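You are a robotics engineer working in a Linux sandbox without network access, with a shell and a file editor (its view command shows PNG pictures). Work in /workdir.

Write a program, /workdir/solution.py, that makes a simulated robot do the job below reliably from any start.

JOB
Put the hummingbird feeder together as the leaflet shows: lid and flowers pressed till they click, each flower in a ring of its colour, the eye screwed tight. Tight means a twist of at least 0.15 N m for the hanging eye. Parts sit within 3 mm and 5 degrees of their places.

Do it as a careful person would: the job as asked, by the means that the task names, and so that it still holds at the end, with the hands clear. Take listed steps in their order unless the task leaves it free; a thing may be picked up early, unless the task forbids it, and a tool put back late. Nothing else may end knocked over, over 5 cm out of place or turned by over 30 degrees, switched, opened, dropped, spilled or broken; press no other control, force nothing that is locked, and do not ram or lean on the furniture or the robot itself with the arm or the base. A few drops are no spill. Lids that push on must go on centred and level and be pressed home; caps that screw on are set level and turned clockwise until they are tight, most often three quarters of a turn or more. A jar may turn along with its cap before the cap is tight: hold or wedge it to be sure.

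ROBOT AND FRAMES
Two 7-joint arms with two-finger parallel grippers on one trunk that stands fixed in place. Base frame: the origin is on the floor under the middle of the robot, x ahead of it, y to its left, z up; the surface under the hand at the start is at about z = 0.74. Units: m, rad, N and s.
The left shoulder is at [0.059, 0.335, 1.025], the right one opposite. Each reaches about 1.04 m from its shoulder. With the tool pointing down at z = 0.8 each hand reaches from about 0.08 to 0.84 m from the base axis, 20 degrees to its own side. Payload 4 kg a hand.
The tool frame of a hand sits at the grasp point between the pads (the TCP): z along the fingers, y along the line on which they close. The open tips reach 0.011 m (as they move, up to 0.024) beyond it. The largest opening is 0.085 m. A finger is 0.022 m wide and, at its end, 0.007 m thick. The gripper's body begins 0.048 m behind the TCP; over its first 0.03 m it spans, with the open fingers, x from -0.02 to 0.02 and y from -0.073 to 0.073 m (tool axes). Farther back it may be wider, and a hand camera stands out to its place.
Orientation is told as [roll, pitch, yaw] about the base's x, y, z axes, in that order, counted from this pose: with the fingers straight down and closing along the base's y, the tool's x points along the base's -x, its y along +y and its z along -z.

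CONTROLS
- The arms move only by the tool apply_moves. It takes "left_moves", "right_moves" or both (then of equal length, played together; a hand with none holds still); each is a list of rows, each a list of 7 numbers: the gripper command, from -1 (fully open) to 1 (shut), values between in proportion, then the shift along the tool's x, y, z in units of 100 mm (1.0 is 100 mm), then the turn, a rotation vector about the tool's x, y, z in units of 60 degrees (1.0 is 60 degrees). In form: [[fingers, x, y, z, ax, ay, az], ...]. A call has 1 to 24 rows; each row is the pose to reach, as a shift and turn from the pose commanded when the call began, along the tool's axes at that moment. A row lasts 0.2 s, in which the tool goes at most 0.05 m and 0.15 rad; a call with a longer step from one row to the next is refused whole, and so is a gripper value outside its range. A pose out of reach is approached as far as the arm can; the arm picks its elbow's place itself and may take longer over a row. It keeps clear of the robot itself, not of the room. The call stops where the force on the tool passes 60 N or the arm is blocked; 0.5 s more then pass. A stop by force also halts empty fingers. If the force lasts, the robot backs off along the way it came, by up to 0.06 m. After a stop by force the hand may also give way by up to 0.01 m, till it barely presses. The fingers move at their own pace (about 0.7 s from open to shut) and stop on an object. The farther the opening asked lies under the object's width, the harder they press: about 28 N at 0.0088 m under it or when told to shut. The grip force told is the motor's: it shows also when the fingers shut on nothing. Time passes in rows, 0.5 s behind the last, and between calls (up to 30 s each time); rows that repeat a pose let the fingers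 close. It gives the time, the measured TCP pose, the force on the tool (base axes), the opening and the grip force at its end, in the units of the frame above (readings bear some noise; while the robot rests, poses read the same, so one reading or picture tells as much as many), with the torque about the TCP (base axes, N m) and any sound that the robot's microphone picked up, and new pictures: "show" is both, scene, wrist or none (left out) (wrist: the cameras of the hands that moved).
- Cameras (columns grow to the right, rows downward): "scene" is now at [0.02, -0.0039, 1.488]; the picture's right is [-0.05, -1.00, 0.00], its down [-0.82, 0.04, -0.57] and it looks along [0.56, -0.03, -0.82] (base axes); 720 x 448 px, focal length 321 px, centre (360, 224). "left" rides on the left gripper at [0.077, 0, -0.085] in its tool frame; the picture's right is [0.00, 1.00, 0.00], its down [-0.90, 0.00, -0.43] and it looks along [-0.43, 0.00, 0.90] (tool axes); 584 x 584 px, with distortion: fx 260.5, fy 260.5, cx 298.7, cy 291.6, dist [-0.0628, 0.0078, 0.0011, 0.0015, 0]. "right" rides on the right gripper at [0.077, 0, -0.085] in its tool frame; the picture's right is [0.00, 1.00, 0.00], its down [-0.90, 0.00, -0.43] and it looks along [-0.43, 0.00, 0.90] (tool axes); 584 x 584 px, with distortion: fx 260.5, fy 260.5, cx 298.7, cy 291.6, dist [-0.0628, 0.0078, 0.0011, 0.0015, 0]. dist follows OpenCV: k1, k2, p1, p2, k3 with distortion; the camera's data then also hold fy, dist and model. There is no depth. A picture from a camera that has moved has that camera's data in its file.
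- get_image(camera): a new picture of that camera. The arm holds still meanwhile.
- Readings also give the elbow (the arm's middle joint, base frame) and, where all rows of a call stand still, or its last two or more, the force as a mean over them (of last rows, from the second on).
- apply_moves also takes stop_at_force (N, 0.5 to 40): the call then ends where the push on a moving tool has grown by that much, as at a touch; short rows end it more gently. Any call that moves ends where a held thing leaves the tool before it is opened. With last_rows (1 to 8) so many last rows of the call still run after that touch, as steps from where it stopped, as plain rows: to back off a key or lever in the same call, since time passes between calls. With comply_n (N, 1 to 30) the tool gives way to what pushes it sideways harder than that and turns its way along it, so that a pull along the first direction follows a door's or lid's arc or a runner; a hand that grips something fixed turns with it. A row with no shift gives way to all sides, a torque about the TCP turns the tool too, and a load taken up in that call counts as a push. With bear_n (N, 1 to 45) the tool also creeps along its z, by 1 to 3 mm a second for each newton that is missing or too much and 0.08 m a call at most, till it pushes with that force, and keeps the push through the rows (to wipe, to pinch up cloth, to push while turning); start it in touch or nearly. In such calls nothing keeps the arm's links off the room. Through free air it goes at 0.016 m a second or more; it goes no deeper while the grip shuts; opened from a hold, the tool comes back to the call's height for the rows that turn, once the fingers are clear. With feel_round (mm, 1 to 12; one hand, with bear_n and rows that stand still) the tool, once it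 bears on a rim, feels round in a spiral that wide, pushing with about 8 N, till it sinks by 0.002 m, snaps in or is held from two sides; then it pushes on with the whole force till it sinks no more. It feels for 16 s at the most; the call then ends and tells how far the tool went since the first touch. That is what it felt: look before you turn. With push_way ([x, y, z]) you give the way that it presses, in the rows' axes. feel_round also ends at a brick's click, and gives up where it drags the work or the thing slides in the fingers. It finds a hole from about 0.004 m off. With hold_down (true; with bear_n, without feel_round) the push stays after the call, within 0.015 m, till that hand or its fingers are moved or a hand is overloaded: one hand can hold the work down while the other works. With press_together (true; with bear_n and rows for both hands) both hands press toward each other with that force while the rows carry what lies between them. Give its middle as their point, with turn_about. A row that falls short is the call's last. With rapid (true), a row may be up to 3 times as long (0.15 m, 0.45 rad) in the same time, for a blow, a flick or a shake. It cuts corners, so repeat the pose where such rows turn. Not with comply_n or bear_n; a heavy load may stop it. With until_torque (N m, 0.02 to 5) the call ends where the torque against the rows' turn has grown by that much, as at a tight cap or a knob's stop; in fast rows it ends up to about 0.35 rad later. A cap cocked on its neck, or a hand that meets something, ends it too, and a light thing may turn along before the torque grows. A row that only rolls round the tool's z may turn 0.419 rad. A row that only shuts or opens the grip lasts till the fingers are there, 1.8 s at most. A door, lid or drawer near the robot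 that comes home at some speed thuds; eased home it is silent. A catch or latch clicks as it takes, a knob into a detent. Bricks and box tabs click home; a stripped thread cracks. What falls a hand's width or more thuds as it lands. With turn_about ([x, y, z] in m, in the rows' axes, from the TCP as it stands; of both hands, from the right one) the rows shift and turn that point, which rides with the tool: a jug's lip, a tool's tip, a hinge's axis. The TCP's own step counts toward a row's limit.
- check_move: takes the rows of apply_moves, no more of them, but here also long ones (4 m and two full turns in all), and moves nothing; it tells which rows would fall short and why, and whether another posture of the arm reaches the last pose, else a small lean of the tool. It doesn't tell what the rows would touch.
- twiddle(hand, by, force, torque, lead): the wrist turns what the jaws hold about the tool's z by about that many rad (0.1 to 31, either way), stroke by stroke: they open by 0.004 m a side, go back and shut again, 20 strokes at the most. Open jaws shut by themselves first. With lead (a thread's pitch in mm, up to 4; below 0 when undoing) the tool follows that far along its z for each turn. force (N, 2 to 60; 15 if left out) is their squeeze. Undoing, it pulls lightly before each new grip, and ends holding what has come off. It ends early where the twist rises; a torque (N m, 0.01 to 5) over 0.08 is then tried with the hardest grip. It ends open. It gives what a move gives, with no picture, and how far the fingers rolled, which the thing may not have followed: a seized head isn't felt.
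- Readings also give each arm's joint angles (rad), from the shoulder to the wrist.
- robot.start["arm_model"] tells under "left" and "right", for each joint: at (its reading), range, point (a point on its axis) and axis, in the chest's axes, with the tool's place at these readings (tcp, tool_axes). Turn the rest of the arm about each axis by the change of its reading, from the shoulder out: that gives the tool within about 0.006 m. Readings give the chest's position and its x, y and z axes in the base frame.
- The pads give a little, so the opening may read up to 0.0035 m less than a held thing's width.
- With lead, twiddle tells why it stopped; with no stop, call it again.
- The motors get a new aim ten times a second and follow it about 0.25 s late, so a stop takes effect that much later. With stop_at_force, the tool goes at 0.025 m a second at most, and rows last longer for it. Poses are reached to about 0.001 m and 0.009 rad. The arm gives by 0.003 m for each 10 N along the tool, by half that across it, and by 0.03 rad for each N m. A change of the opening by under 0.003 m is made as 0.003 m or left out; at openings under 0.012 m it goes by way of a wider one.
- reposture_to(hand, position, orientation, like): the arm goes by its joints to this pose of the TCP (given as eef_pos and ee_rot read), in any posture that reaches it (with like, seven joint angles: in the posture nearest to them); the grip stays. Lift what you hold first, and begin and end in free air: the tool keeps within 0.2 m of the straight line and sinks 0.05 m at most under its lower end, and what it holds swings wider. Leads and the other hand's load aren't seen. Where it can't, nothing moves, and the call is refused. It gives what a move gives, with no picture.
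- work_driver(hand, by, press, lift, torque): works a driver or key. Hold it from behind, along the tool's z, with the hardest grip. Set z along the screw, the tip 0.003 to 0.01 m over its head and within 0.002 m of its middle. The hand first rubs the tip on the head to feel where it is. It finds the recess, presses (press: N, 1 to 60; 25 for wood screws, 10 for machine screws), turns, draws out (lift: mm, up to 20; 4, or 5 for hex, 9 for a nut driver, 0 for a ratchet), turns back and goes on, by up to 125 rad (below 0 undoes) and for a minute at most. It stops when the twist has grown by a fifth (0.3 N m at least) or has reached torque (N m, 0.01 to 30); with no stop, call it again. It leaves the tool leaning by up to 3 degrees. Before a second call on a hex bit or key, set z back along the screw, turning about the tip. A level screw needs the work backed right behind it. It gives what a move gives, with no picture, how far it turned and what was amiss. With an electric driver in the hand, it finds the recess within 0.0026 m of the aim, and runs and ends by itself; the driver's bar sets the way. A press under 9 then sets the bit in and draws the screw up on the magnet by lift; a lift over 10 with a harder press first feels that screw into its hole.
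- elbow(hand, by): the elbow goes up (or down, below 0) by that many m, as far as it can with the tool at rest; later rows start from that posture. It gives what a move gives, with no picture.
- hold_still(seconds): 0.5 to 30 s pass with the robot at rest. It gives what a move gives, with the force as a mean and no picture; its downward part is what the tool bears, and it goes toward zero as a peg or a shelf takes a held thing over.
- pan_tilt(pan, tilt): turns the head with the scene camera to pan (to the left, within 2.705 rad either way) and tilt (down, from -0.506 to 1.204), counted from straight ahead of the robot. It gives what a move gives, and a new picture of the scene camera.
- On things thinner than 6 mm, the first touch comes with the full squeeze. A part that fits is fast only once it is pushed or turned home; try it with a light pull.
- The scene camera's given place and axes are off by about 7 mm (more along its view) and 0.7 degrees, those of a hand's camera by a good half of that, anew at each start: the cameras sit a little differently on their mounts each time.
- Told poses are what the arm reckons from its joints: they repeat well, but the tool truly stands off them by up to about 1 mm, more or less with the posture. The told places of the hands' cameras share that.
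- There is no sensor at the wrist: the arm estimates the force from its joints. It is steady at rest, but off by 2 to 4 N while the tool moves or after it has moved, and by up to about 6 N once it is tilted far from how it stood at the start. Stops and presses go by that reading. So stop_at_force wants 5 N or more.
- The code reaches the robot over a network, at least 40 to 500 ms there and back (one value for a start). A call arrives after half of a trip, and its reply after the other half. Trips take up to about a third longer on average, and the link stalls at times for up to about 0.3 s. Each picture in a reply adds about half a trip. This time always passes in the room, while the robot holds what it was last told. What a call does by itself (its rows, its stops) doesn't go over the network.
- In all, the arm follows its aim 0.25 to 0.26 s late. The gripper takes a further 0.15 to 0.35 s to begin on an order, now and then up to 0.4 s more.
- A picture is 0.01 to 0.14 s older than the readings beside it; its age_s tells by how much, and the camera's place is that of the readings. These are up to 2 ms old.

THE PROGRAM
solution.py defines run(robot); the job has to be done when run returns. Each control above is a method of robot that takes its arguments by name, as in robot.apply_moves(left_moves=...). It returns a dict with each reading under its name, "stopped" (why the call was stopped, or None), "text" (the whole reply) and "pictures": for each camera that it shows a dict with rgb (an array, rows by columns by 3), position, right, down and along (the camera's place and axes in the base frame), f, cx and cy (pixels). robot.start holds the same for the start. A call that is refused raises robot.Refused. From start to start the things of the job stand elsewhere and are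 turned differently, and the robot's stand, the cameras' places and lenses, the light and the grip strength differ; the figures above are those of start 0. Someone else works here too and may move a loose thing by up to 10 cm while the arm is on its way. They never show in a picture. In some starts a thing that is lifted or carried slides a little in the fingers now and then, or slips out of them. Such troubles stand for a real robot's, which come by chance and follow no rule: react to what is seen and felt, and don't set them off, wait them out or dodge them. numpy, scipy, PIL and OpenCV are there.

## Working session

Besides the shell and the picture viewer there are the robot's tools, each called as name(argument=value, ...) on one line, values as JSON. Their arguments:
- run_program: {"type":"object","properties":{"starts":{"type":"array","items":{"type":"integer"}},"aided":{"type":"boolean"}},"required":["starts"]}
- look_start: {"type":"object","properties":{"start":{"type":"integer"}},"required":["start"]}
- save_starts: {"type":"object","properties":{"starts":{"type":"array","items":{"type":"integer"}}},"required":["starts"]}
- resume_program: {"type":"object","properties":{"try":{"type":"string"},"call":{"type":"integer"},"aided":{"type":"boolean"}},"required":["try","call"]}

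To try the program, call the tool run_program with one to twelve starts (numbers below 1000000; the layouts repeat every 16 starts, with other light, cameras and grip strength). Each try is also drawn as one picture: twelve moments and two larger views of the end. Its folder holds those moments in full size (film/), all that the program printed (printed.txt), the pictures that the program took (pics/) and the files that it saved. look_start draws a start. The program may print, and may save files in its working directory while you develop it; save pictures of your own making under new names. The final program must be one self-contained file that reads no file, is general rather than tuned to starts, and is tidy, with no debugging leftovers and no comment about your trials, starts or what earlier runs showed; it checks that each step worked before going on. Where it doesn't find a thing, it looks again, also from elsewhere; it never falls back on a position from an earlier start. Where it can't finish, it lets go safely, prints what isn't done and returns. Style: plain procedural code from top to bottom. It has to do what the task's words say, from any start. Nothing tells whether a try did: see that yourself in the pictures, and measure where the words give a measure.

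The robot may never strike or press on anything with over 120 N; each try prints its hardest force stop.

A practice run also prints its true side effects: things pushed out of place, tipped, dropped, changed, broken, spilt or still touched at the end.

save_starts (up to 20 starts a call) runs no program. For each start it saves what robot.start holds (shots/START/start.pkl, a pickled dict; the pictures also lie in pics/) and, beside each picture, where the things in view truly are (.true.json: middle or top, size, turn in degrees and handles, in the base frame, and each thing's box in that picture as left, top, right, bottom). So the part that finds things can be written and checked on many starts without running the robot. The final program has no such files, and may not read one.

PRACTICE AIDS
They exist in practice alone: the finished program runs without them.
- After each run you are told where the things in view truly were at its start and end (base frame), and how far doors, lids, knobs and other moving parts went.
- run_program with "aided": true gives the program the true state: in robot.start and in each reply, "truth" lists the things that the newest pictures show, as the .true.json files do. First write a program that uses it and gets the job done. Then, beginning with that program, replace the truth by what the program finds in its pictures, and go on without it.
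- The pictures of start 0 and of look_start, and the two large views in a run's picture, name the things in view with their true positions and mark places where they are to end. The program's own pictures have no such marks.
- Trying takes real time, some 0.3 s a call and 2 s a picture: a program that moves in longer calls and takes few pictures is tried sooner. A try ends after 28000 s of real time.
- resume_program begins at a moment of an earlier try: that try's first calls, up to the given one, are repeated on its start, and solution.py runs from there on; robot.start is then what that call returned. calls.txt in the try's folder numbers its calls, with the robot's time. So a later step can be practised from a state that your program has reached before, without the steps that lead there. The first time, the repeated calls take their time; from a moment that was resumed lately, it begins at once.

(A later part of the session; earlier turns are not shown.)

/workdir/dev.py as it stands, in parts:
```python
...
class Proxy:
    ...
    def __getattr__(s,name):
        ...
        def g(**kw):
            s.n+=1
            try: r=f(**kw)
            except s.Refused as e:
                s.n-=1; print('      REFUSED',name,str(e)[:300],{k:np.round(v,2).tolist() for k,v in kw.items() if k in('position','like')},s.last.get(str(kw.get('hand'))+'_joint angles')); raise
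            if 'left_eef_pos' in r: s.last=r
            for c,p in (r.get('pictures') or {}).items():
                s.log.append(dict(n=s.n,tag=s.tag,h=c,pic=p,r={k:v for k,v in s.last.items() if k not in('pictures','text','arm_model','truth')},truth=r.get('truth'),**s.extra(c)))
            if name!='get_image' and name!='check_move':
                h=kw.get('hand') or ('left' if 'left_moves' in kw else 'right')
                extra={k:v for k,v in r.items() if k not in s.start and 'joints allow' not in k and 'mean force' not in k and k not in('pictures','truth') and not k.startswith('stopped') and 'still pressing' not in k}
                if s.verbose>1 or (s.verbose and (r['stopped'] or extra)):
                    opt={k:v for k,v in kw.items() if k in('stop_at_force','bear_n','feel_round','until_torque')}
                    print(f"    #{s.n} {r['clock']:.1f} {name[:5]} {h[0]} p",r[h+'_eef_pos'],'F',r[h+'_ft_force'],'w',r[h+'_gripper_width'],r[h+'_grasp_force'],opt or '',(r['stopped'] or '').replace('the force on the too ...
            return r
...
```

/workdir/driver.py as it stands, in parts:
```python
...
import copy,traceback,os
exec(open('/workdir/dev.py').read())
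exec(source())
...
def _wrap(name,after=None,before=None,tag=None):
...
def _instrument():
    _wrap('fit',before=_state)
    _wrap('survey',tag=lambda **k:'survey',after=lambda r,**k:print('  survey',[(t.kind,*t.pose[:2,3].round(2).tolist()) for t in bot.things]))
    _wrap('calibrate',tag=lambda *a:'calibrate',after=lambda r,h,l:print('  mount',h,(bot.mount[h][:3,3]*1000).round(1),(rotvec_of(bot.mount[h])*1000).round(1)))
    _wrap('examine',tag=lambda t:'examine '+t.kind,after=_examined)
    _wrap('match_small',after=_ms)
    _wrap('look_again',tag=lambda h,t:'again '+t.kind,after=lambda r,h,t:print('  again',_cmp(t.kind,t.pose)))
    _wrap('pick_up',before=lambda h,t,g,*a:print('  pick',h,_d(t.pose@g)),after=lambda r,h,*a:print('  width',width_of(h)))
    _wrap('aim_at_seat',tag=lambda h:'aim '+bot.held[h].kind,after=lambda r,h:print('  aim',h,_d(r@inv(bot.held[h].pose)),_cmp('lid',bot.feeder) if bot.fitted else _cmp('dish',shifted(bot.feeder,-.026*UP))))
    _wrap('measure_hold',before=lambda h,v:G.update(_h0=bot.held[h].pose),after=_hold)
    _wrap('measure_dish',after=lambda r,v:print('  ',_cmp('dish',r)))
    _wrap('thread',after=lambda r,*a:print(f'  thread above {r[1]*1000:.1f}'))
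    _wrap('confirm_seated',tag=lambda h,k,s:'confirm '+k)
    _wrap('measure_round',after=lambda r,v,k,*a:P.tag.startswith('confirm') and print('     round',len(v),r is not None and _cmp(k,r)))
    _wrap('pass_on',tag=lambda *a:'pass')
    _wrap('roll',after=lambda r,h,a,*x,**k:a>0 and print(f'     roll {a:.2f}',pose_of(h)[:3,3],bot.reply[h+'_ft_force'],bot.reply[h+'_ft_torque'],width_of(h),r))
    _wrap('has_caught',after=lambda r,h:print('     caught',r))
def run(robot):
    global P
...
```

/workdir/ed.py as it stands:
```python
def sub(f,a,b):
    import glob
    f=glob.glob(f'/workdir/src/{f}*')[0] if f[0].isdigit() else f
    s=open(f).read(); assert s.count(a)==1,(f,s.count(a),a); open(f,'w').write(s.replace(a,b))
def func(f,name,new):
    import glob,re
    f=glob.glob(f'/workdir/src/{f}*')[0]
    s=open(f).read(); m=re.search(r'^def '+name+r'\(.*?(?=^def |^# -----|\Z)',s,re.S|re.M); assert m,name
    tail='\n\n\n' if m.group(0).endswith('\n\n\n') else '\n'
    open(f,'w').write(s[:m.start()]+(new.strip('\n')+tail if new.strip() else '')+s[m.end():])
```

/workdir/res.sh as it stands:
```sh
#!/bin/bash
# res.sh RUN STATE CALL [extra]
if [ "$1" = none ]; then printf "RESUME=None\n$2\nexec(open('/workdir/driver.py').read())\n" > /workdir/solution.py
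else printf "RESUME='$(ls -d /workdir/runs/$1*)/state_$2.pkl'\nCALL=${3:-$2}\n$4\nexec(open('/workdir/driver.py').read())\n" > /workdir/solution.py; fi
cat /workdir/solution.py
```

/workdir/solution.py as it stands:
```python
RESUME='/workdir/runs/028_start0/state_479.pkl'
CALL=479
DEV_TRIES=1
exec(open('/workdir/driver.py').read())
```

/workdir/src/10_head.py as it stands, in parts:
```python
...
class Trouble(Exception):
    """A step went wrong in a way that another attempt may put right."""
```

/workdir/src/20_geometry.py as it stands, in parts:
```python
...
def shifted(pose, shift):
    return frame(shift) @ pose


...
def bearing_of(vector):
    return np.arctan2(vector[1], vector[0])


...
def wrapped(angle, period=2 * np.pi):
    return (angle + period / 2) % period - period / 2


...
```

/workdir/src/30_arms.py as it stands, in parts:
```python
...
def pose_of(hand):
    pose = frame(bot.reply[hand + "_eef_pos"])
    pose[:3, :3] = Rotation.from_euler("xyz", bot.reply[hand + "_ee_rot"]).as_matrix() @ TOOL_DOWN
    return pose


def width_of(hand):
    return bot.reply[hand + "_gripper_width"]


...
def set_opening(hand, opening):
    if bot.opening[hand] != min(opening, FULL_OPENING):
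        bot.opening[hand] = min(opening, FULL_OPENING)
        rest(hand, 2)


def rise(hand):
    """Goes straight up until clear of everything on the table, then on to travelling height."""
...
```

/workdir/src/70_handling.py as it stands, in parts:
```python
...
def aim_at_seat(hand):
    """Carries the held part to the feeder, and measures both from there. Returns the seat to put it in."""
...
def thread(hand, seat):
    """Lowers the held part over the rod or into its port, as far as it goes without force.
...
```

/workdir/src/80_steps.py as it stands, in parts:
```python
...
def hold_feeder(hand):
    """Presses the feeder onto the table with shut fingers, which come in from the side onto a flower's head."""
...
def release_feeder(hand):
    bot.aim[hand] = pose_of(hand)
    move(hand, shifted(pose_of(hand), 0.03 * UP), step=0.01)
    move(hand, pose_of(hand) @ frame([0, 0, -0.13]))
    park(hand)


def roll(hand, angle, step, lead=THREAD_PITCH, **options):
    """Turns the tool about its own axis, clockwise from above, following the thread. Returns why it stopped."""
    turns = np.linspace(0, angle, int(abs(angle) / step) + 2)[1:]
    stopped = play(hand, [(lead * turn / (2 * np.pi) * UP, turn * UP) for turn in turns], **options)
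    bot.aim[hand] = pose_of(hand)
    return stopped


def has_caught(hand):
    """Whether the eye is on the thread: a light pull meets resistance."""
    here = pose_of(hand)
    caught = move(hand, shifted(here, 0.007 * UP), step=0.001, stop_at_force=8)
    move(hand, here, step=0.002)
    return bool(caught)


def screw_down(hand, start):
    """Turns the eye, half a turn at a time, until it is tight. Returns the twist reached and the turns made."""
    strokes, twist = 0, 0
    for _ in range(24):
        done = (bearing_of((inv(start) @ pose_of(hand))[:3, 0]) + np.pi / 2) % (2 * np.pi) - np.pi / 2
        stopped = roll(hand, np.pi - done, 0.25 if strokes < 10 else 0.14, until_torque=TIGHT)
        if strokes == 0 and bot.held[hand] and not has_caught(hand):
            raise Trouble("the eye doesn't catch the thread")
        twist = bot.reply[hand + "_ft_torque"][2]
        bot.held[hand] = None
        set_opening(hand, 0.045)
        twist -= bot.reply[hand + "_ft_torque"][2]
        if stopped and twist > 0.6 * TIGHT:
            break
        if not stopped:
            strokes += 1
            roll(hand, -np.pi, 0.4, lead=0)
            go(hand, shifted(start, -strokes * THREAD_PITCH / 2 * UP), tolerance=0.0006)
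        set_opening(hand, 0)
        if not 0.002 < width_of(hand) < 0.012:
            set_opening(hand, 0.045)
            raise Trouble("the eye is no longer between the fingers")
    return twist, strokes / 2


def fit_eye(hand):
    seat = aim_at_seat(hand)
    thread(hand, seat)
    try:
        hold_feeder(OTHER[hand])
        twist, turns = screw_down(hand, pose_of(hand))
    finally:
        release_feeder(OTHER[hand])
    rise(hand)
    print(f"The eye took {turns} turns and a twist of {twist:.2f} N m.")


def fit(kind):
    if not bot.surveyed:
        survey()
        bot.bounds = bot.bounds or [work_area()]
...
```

```bash
cd /workdir && python - <<'E'
from ed import *
func('80','has_caught','')
sub('80','''        if strokes == 0 and bot.held[hand] and not has_caught(hand):
            raise Trouble("the eye doesn't catch the thread")
''','')
sub('/workdir/driver.py',"    _wrap('has_caught',after=lambda r,h:print('     caught',r))\n","")
sub('/workdir/dev.py',"and 'still pressing' not in k","and 'still pressing' not in k and 'stops so far' not in k")
E
./res.sh 028 479 479 "DEV_TRIES=1;VERBOSE=2"
```

```text
RESUME='/workdir/runs/028_start0/state_479.pkl'
CALL=479
DEV_TRIES=1;VERBOSE=2
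exec(open('/workdir/driver.py').read())
```

resume_program(try="028_start0", call=479, aided=true)

```text
start 0: the program ran to its end; ended at 1413 s after 152 calls; force stops 0; side effects: none; picture: runs/030_start0/film.png
truly, at the start (base frame, m): feeder dish middle [0.507, 0.003, 0.8], turned -112.0 degrees; perch ring middle [0.556, -0.292, 0.746], turned -13.0 degrees; spacer tube middle [0.72, 0.039, 0.757], turned -150.0 degrees; ant moat middle [0.758, -0.244, 0.752], turned 132.0 degrees; red feeder lid middle [0.423, 0.205, 0.752], turned -12.0 degrees; yellow feeder flower middle [0.707, -0.045, 0.752], turned -5.0 degrees; white feeder flower middle [0.62, 0.186, 0.752], turned -42.0 degrees; yellow feeder flower middle [0.652, -0.054, 0.752], turned 109.0 degrees; white feeder flower middle [0.57, 0.258, 0.752], turned 76.0 degrees; yellow feeder flower middle [0.659, 0.313, 0.752], turned 57.0 degrees; white feeder flower middle [0.742, -0.16, 0.752], turned -108.0 degrees; hanging eye middle [0.501, -0.127, 0.749], turned -176.0 degrees; flower rack middle [0.71, 0.17, 0.748], turned -90.0 degrees; thumb nut middle [0.6, -0.5, 0.747], turned -90.0 degrees; leaflet middle [0.929, -0.04, 0.873], turned -90.0 degrees
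truly, at the end (base frame, m): feeder dish middle [0.528, 0.013, 0.8], turned -132.0 degrees; perch ring middle [0.529, 0.012, 0.782], turned -18.0 degrees; ant moat middle [0.528, 0.012, 0.837], turned 112.0 degrees; red feeder lid middle [0.528, 0.013, 0.778], turned 100.0 degrees; yellow feeder flower middle [0.519, 0.062, 0.777], turned -84.0 degrees; white feeder flower middle [0.481, 0.03, 0.777], turned -62.0 degrees; yellow feeder flower middle [0.49, -0.02, 0.777], turned 164.0 degrees; white feeder flower middle [0.566, 0.045, 0.777], turned 26.0 degrees; yellow feeder flower middle [0.575, -0.004, 0.777], turned 37.0 degrees; white feeder flower middle [0.537, -0.036, 0.777], turned 9.0 degrees; hanging eye middle [0.528, 0.013, 0.872], turned 94.0 degrees; lamp crown middle [0.5, -0.525, 0.776], turned -90.0 degrees; thumb nut middle [0.6, -0.5, 0.747], turned -90.0 degrees
.045 0.1   
    #614 1373.3 apply l p [0.5217, 0.0123, 0.8958] F [-0.4, -0.1, 2.1] w 0.0059 27.4   
    #615 1374.5 apply l p [0.5228, 0.0125, 0.8959] F [-1.5, 0.9, 2.8] w 0.0059 26.5 {'until_torque': 0.45} stopped in row 2 (left hand): the torque grew by the amount asked 
     roll 1.82 [0.5228 0.0125 0.8959] [-1.5, 0.9, 2.8] [-0.21, -0.3, 0.03] 0.0059 stopped in row 2 (left hand): the torque grew by the amount asked; the commanded pose is now the measured one
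    #616 1376.4 apply l p [0.5225, 0.0125, 0.8962] F [-2.4, 1.0, 2.6] w 0.045 0.1   
    #617 1378.2 apply l p [0.5231, 0.0121, 0.8966] F [-0.9, 1.3, 3.8] w 0.0059 26.8   
    #618 1379.5 apply l p [0.5259, 0.0127, 0.8963] F [0.4, -1.4, 2.4] w 0.0059 27.0 {'until_torque': 0.45} stopped in row 3 (left hand): the torque grew by the amount asked 
     roll 1.77 [0.5259 0.0127 0.8963] [0.4, -1.4, 2.4] [0.08, -0.16, 0.24] 0.0059 stopped in row 3 (left hand): the torque grew by the amount asked; the commanded pose is now the measured one
    #619 1381.4 apply l p [0.5244, 0.0127, 0.8969] F [-2.2, -0.3, 1.1] w 0.045 0.1   
    #620 1383.4 apply l p [0.5258, 0.0131, 0.8966] F [-0.7, -0.7, 2.0] w 0.0059 26.7   
    #621 1384.7 apply l p [0.527, 0.0137, 0.8963] F [2.9, -3.0, 1.8] w 0.0068 28.0 {'until_torque': 0.45} stopped in row 3 (left hand): the torque grew by the amount asked 
     roll 1.66 [0.527  0.0137 0.8963] [2.9, -3.0, 1.8] [0.19, 0.07, 0.53] 0.0068 stopped in row 3 (left hand): the torque grew by the amount asked; the commanded pose is now the measured one
    #622 1386.5 apply l p [0.5262, 0.0137, 0.8965] F [0.2, -1.8, 1.9] w 0.045 0.0   
    #623 1388.3 apply r p [0.5413, -0.0488, 0.8295] F [4.1, 0.1, 0.9] w 0.0 22.0   
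    #624 1390.2 apply r p [0.5949, -0.1357, 0.9104] F [1.9, -1.1, 0.5] w 0.0 22.2   
    #625 1391.9 apply r p [0.5923, -0.1359, 0.9999] F [3.4, -0.6, -0.5] w 0.0 22.3   
    #626 1397.6 repos r p [0.2999, -0.4198, 1.0502] F [1.7, 0.2, 0.0] w 0.0 21.7   
    #627 1398.9 apply r p [0.3003, -0.4198, 1.0497] F [1.2, 0.1, -0.3] w 0.0 21.8   
    #628 1400.1 apply l p [0.526, 0.0136, 0.9101] F [0.6, -1.1, 0.4] w 0.045 0.1   
    #629 1401.7 apply l p [0.5262, 0.0137, 1.0007] F [-3.2, 0.4, 0.6] w 0.045 0.0   
The eye took 6.0 turns and a twist of 0.63 N m.
The eye is in place.
    #630 1411.3 repos l p [0.3009, 0.4201, 1.0497] F [-1.3, -0.3, 1.2] w 0.045 0.1   
    #631 1412.5 apply l p [0.2996, 0.4202, 1.0505] F [-1.4, -0.4, 1.4] w 0.045 0.1   
cpu 3.227597959 clock 1412.5 calls 631
```

```bash
cd /workdir && cut -c1-200 runs/030*/printed.txt | sed -n '48,200p' | grep -v "^    #" ; cut -c1-200 runs/030*/printed.txt | tail -25
```

```text
  thread above -1.7
     roll 3.14 [0.5105 0.0051 0.9024] [2.2, 0.3, 3.0] [0.03, -0.13, -0.04] 0.0059 None
     roll 3.14 [0.5098 0.005  0.9022] [-1.2, 2.3, 5.2] [0.13, -0.14, 0.05] 0.0056 None
     roll 3.14 [0.5106 0.0048 0.9007] [-0.9, 0.9, 3.2] [0.17, -0.1, 0.12] 0.0059 None
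     roll 3.13 [0.5096 0.0049 0.901 ] [-0.6, 0.9, 3.9] [0.1, -0.05, -0.24] 0.0056 None
     roll 3.14 [0.5096 0.0048 0.9003] [-1.5, 1.2, 1.1] [0.0, -0.28, -0.01] 0.0059 None
     roll 3.14 [0.5096 0.0048 0.8998] [-3.3, 1.2, 2.5] [0.05, 0.1, -0.03] 0.0056 None
     roll 3.14 [0.51   0.0049 0.8987] [0.0, -0.7, 3.2] [-0.1, -0.14, 0.03] 0.0059 None
     roll 3.14 [0.5095 0.0051 0.8983] [-3.6, -0.6, 4.8] [0.18, -0.02, 0.18] 0.0056 None
     roll 3.14 [0.5097 0.0051 0.8982] [0.2, -1.1, 1.4] [0.0, -0.06, -0.1] 0.0056 None
     roll 3.14 [0.5098 0.005  0.8972] [-0.1, -1.4, 4.6] [0.29, -0.05, -0.03] 0.0056 None
     roll 3.14 [0.5098 0.0055 0.8963] [0.8, 0.3, 2.4] [0.11, -0.21, -0.19] 0.0059 None
     roll 3.14 [0.5098 0.0049 0.8966] [2.2, 1.1, 3.3] [-0.04, -0.17, 0.04] 0.0056 None
     roll 3.14 [0.5108 0.0053 0.8961] [-1.3, -0.7, 1.0] [0.28, -0.4, -0.03] 0.0056 stopped in row 6 (left hand): the torque grew by the amount asked; the commanded pose is now the measured one
     roll 2.40 [0.5117 0.0055 0.8961] [-2.1, -2.0, 1.7] [0.09, 0.04, -0.1] 0.0056 stopped in row 3 (left hand): the torque grew by the amount asked; the commanded pose is now the measured one
     roll 2.20 [0.5163 0.009  0.8955] [-1.3, -1.8, 1.6] [0.07, -0.17, -0.07] 0.0059 stopped in row 3 (left hand): the torque grew by the amount asked; the commanded pose is now the measured one
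     roll 1.99 [0.5182 0.0098 0.896 ] [-1.4, -1.0, 1.9] [0.17, -0.09, -0.06] 0.0056 stopped in row 2 (left hand): the torque grew by the amount asked; the commanded pose is now the measured one
     roll 1.93 [0.522  0.0116 0.8954] [-1.0, -0.1, 2.0] [0.18, -0.11, -0.12] 0.0059 stopped in row 3 (left hand): the torque grew by the amount asked; the commanded pose is now the measured one
     roll 1.82 [0.5228 0.0125 0.8959] [-1.5, 0.9, 2.8] [-0.21, -0.3, 0.03] 0.0059 stopped in row 2 (left hand): the torque grew by the amount asked; the commanded pose is now the measured one
     roll 1.77 [0.5259 0.0127 0.8963] [0.4, -1.4, 2.4] [0.08, -0.16, 0.24] 0.0059 stopped in row 3 (left hand): the torque grew by the amount asked; the commanded pose is now the measured one
     roll 1.66 [0.527  0.0137 0.8963] [2.9, -3.0, 1.8] [0.19, 0.07, 0.53] 0.0068 stopped in row 3 (left hand): the torque grew by the amount asked; the commanded pose is now the measured one
The eye took 6.0 turns and a twist of 0.63 N m.
The eye is in place.
cpu 3.227597959 clock 1412.5 calls 631
    #613 1371.4 apply l p [0.5216, 0.0116, 0.8957] F [-2.7, -0.4, 2.0] w 0.045 0.1   
    #614 1373.3 apply l p [0.5217, 0.0123, 0.8958] F [-0.4, -0.1, 2.1] w 0.0059 27.4   
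    #615 1374.5 apply l p [0.5228, 0.0125, 0.8959] F [-1.5, 0.9, 2.8] w 0.0059 26.5 {'until_torque': 0.45} stopped in row 2 (left hand): the torque grew by the amount asked 
     roll 1.82 [0.5228 0.0125 0.8959] [-1.5, 0.9, 2.8] [-0.21, -0.3, 0.03] 0.0059 stopped in row 2 (left hand): the torque grew by the amount asked; the commanded pose is now the measured one
    #616 1376.4 apply l p [0.5225, 0.0125, 0.8962] F [-2.4, 1.0, 2.6] w 0.045 0.1   
    #617 1378.2 apply l p [0.5231, 0.0121, 0.8966] F [-0.9, 1.3, 3.8] w 0.0059 26.8   
    #618 1379.5 apply l p [0.5259, 0.0127, 0.8963] F [0.4, -1.4, 2.4] w 0.0059 27.0 {'until_torque': 0.45} stopped in row 3 (left hand): the torque grew by the amount asked 
     roll 1.77 [0.5259 0.0127 0.8963] [0.4, -1.4, 2.4] [0.08, -0.16, 0.24] 0.0059 stopped in row 3 (left hand): the torque grew by the amount asked; the commanded pose is now the measured one
    #619 1381.4 apply l p [0.5244, 0.0127, 0.8969] F [-2.2, -0.3, 1.1] w 0.045 0.1   
    #620 1383.4 apply l p [0.5258, 0.0131, 0.8966] F [-0.7, -0.7, 2.0] w 0.0059 26.7   
    #621 1384.7 apply l p [0.527, 0.0137, 0.8963] F [2.9, -3.0, 1.8] w 0.0068 28.0 {'until_torque': 0.45} stopped in row 3 (left hand): the torque grew by the amount asked 
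     roll 1.66 [0.527  0.0137 0.8963] [2.9, -3.0, 1.8] [0.19, 0.07, 0.53] 0.0068 stopped in row 3 (left hand): the torque grew by the amount asked; the commanded pose is now the measured one
    #622 1386.5 apply l p [0.5262, 0.0137, 0.8965] F [0.2, -1.8, 1.9] w 0.045 0.0   
    #623 1388.3 apply r p [0.5413, -0.0488, 0.8295] F [4.1, 0.1, 0.9] w 0.0 22.0   
    #624 1390.2 apply r p [0.5949, -0.1357, 0.9104] F [1.9, -1.1, 0.5] w 0.0 22.2   
    #625 1391.9 apply r p [0.5923, -0.1359, 0.9999] F [3.4, -0.6, -0.5] w 0.0 22.3   
    #626 1397.6 repos r p [0.2999, -0.4198, 1.0502] F [1.7, 0.2, 0.0] w 0.0 21.7   
    #627 1398.9 apply r p [0.3003, -0.4198, 1.0497] F [1.2, 0.1, -0.3] w 0.0 21.8   
    #628 1400.1 apply l p [0.526, 0.0136, 0.9101] F [0.6, -1.1, 0.4] w 0.045 0.1   
    #629 1401.7 apply l p [0.5262, 0.0137, 1.0007] F [-3.2, 0.4, 0.6] w 0.045 0.0   
The eye took 6.0 turns and a twist of 0.63 N m.
The eye is in place.
    #630 1411.3 repos l p [0.3009, 0.4201, 1.0497] F [-1.3, -0.3, 1.2] w 0.045 0.1   
    #631 1412.5 apply l p [0.2996, 0.4202, 1.0505] F [-1.4, -0.4, 1.4] w 0.045 0.1   
cpu 3.227597959 clock 1412.5 calls 631
```

```bash
cd /workdir && python - <<'E'
from ed import *
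func('80','screw_down','''
def screw_down(hand):
    """Turns the eye, half a turn at a time, until the twist stops the wrist twice running. Returns the turns made."""
    start, strokes, stops = pose_of(hand), 0, 0
    while stops < 2:
        done = wrapped(bearing_of((inv(start) @ pose_of(hand))[:3, 0]) - np.pi / 2) + np.pi / 2
        if roll(hand, max(np.pi - done, 0.3), 0.25 if strokes < 10 else 0.14, until_torque=TIGHT):
            stops += 1
            continue
        strokes, stops = strokes + 1, 0
        if strokes > 18:
            raise Trouble("the eye turns without getting tight")
        set_opening(hand, 0.045)
        roll(hand, -np.pi, 0.4, lead=0)
        go(hand, shifted(start, -strokes * THREAD_PITCH / 2 * UP), tolerance=0.0006)
        set_opening(hand, 0)
        if not 0.002 < width_of(hand) < 0.012:
            raise Trouble("the eye is no longer between the fingers")
    return (strokes + done / np.pi) / 2
''')
func('80','fit_eye','''
def fit_eye(hand):
    seat = aim_at_seat(hand)
    thread(hand, seat)
    try:
        hold_feeder(OTHER[hand])
        bot.held[hand] = None
        turns = screw_down(hand)
    finally:
        if not bot.held[hand]:
            set_opening(hand, 0.045)
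        release_feeder(OTHER[hand])
    rise(hand)
    print(f"The eye was tight after {turns:.1f} turns.")
''')
sub('/workdir/driver.py',"lambda r,h,a,*x,**k:a>0 and","lambda r,h,a,*x,**k:r and")
E
./res.sh none "DEV_TRIES=3"
```

```text
RESUME=None
DEV_TRIES=3
exec(open('/workdir/driver.py').read())
```

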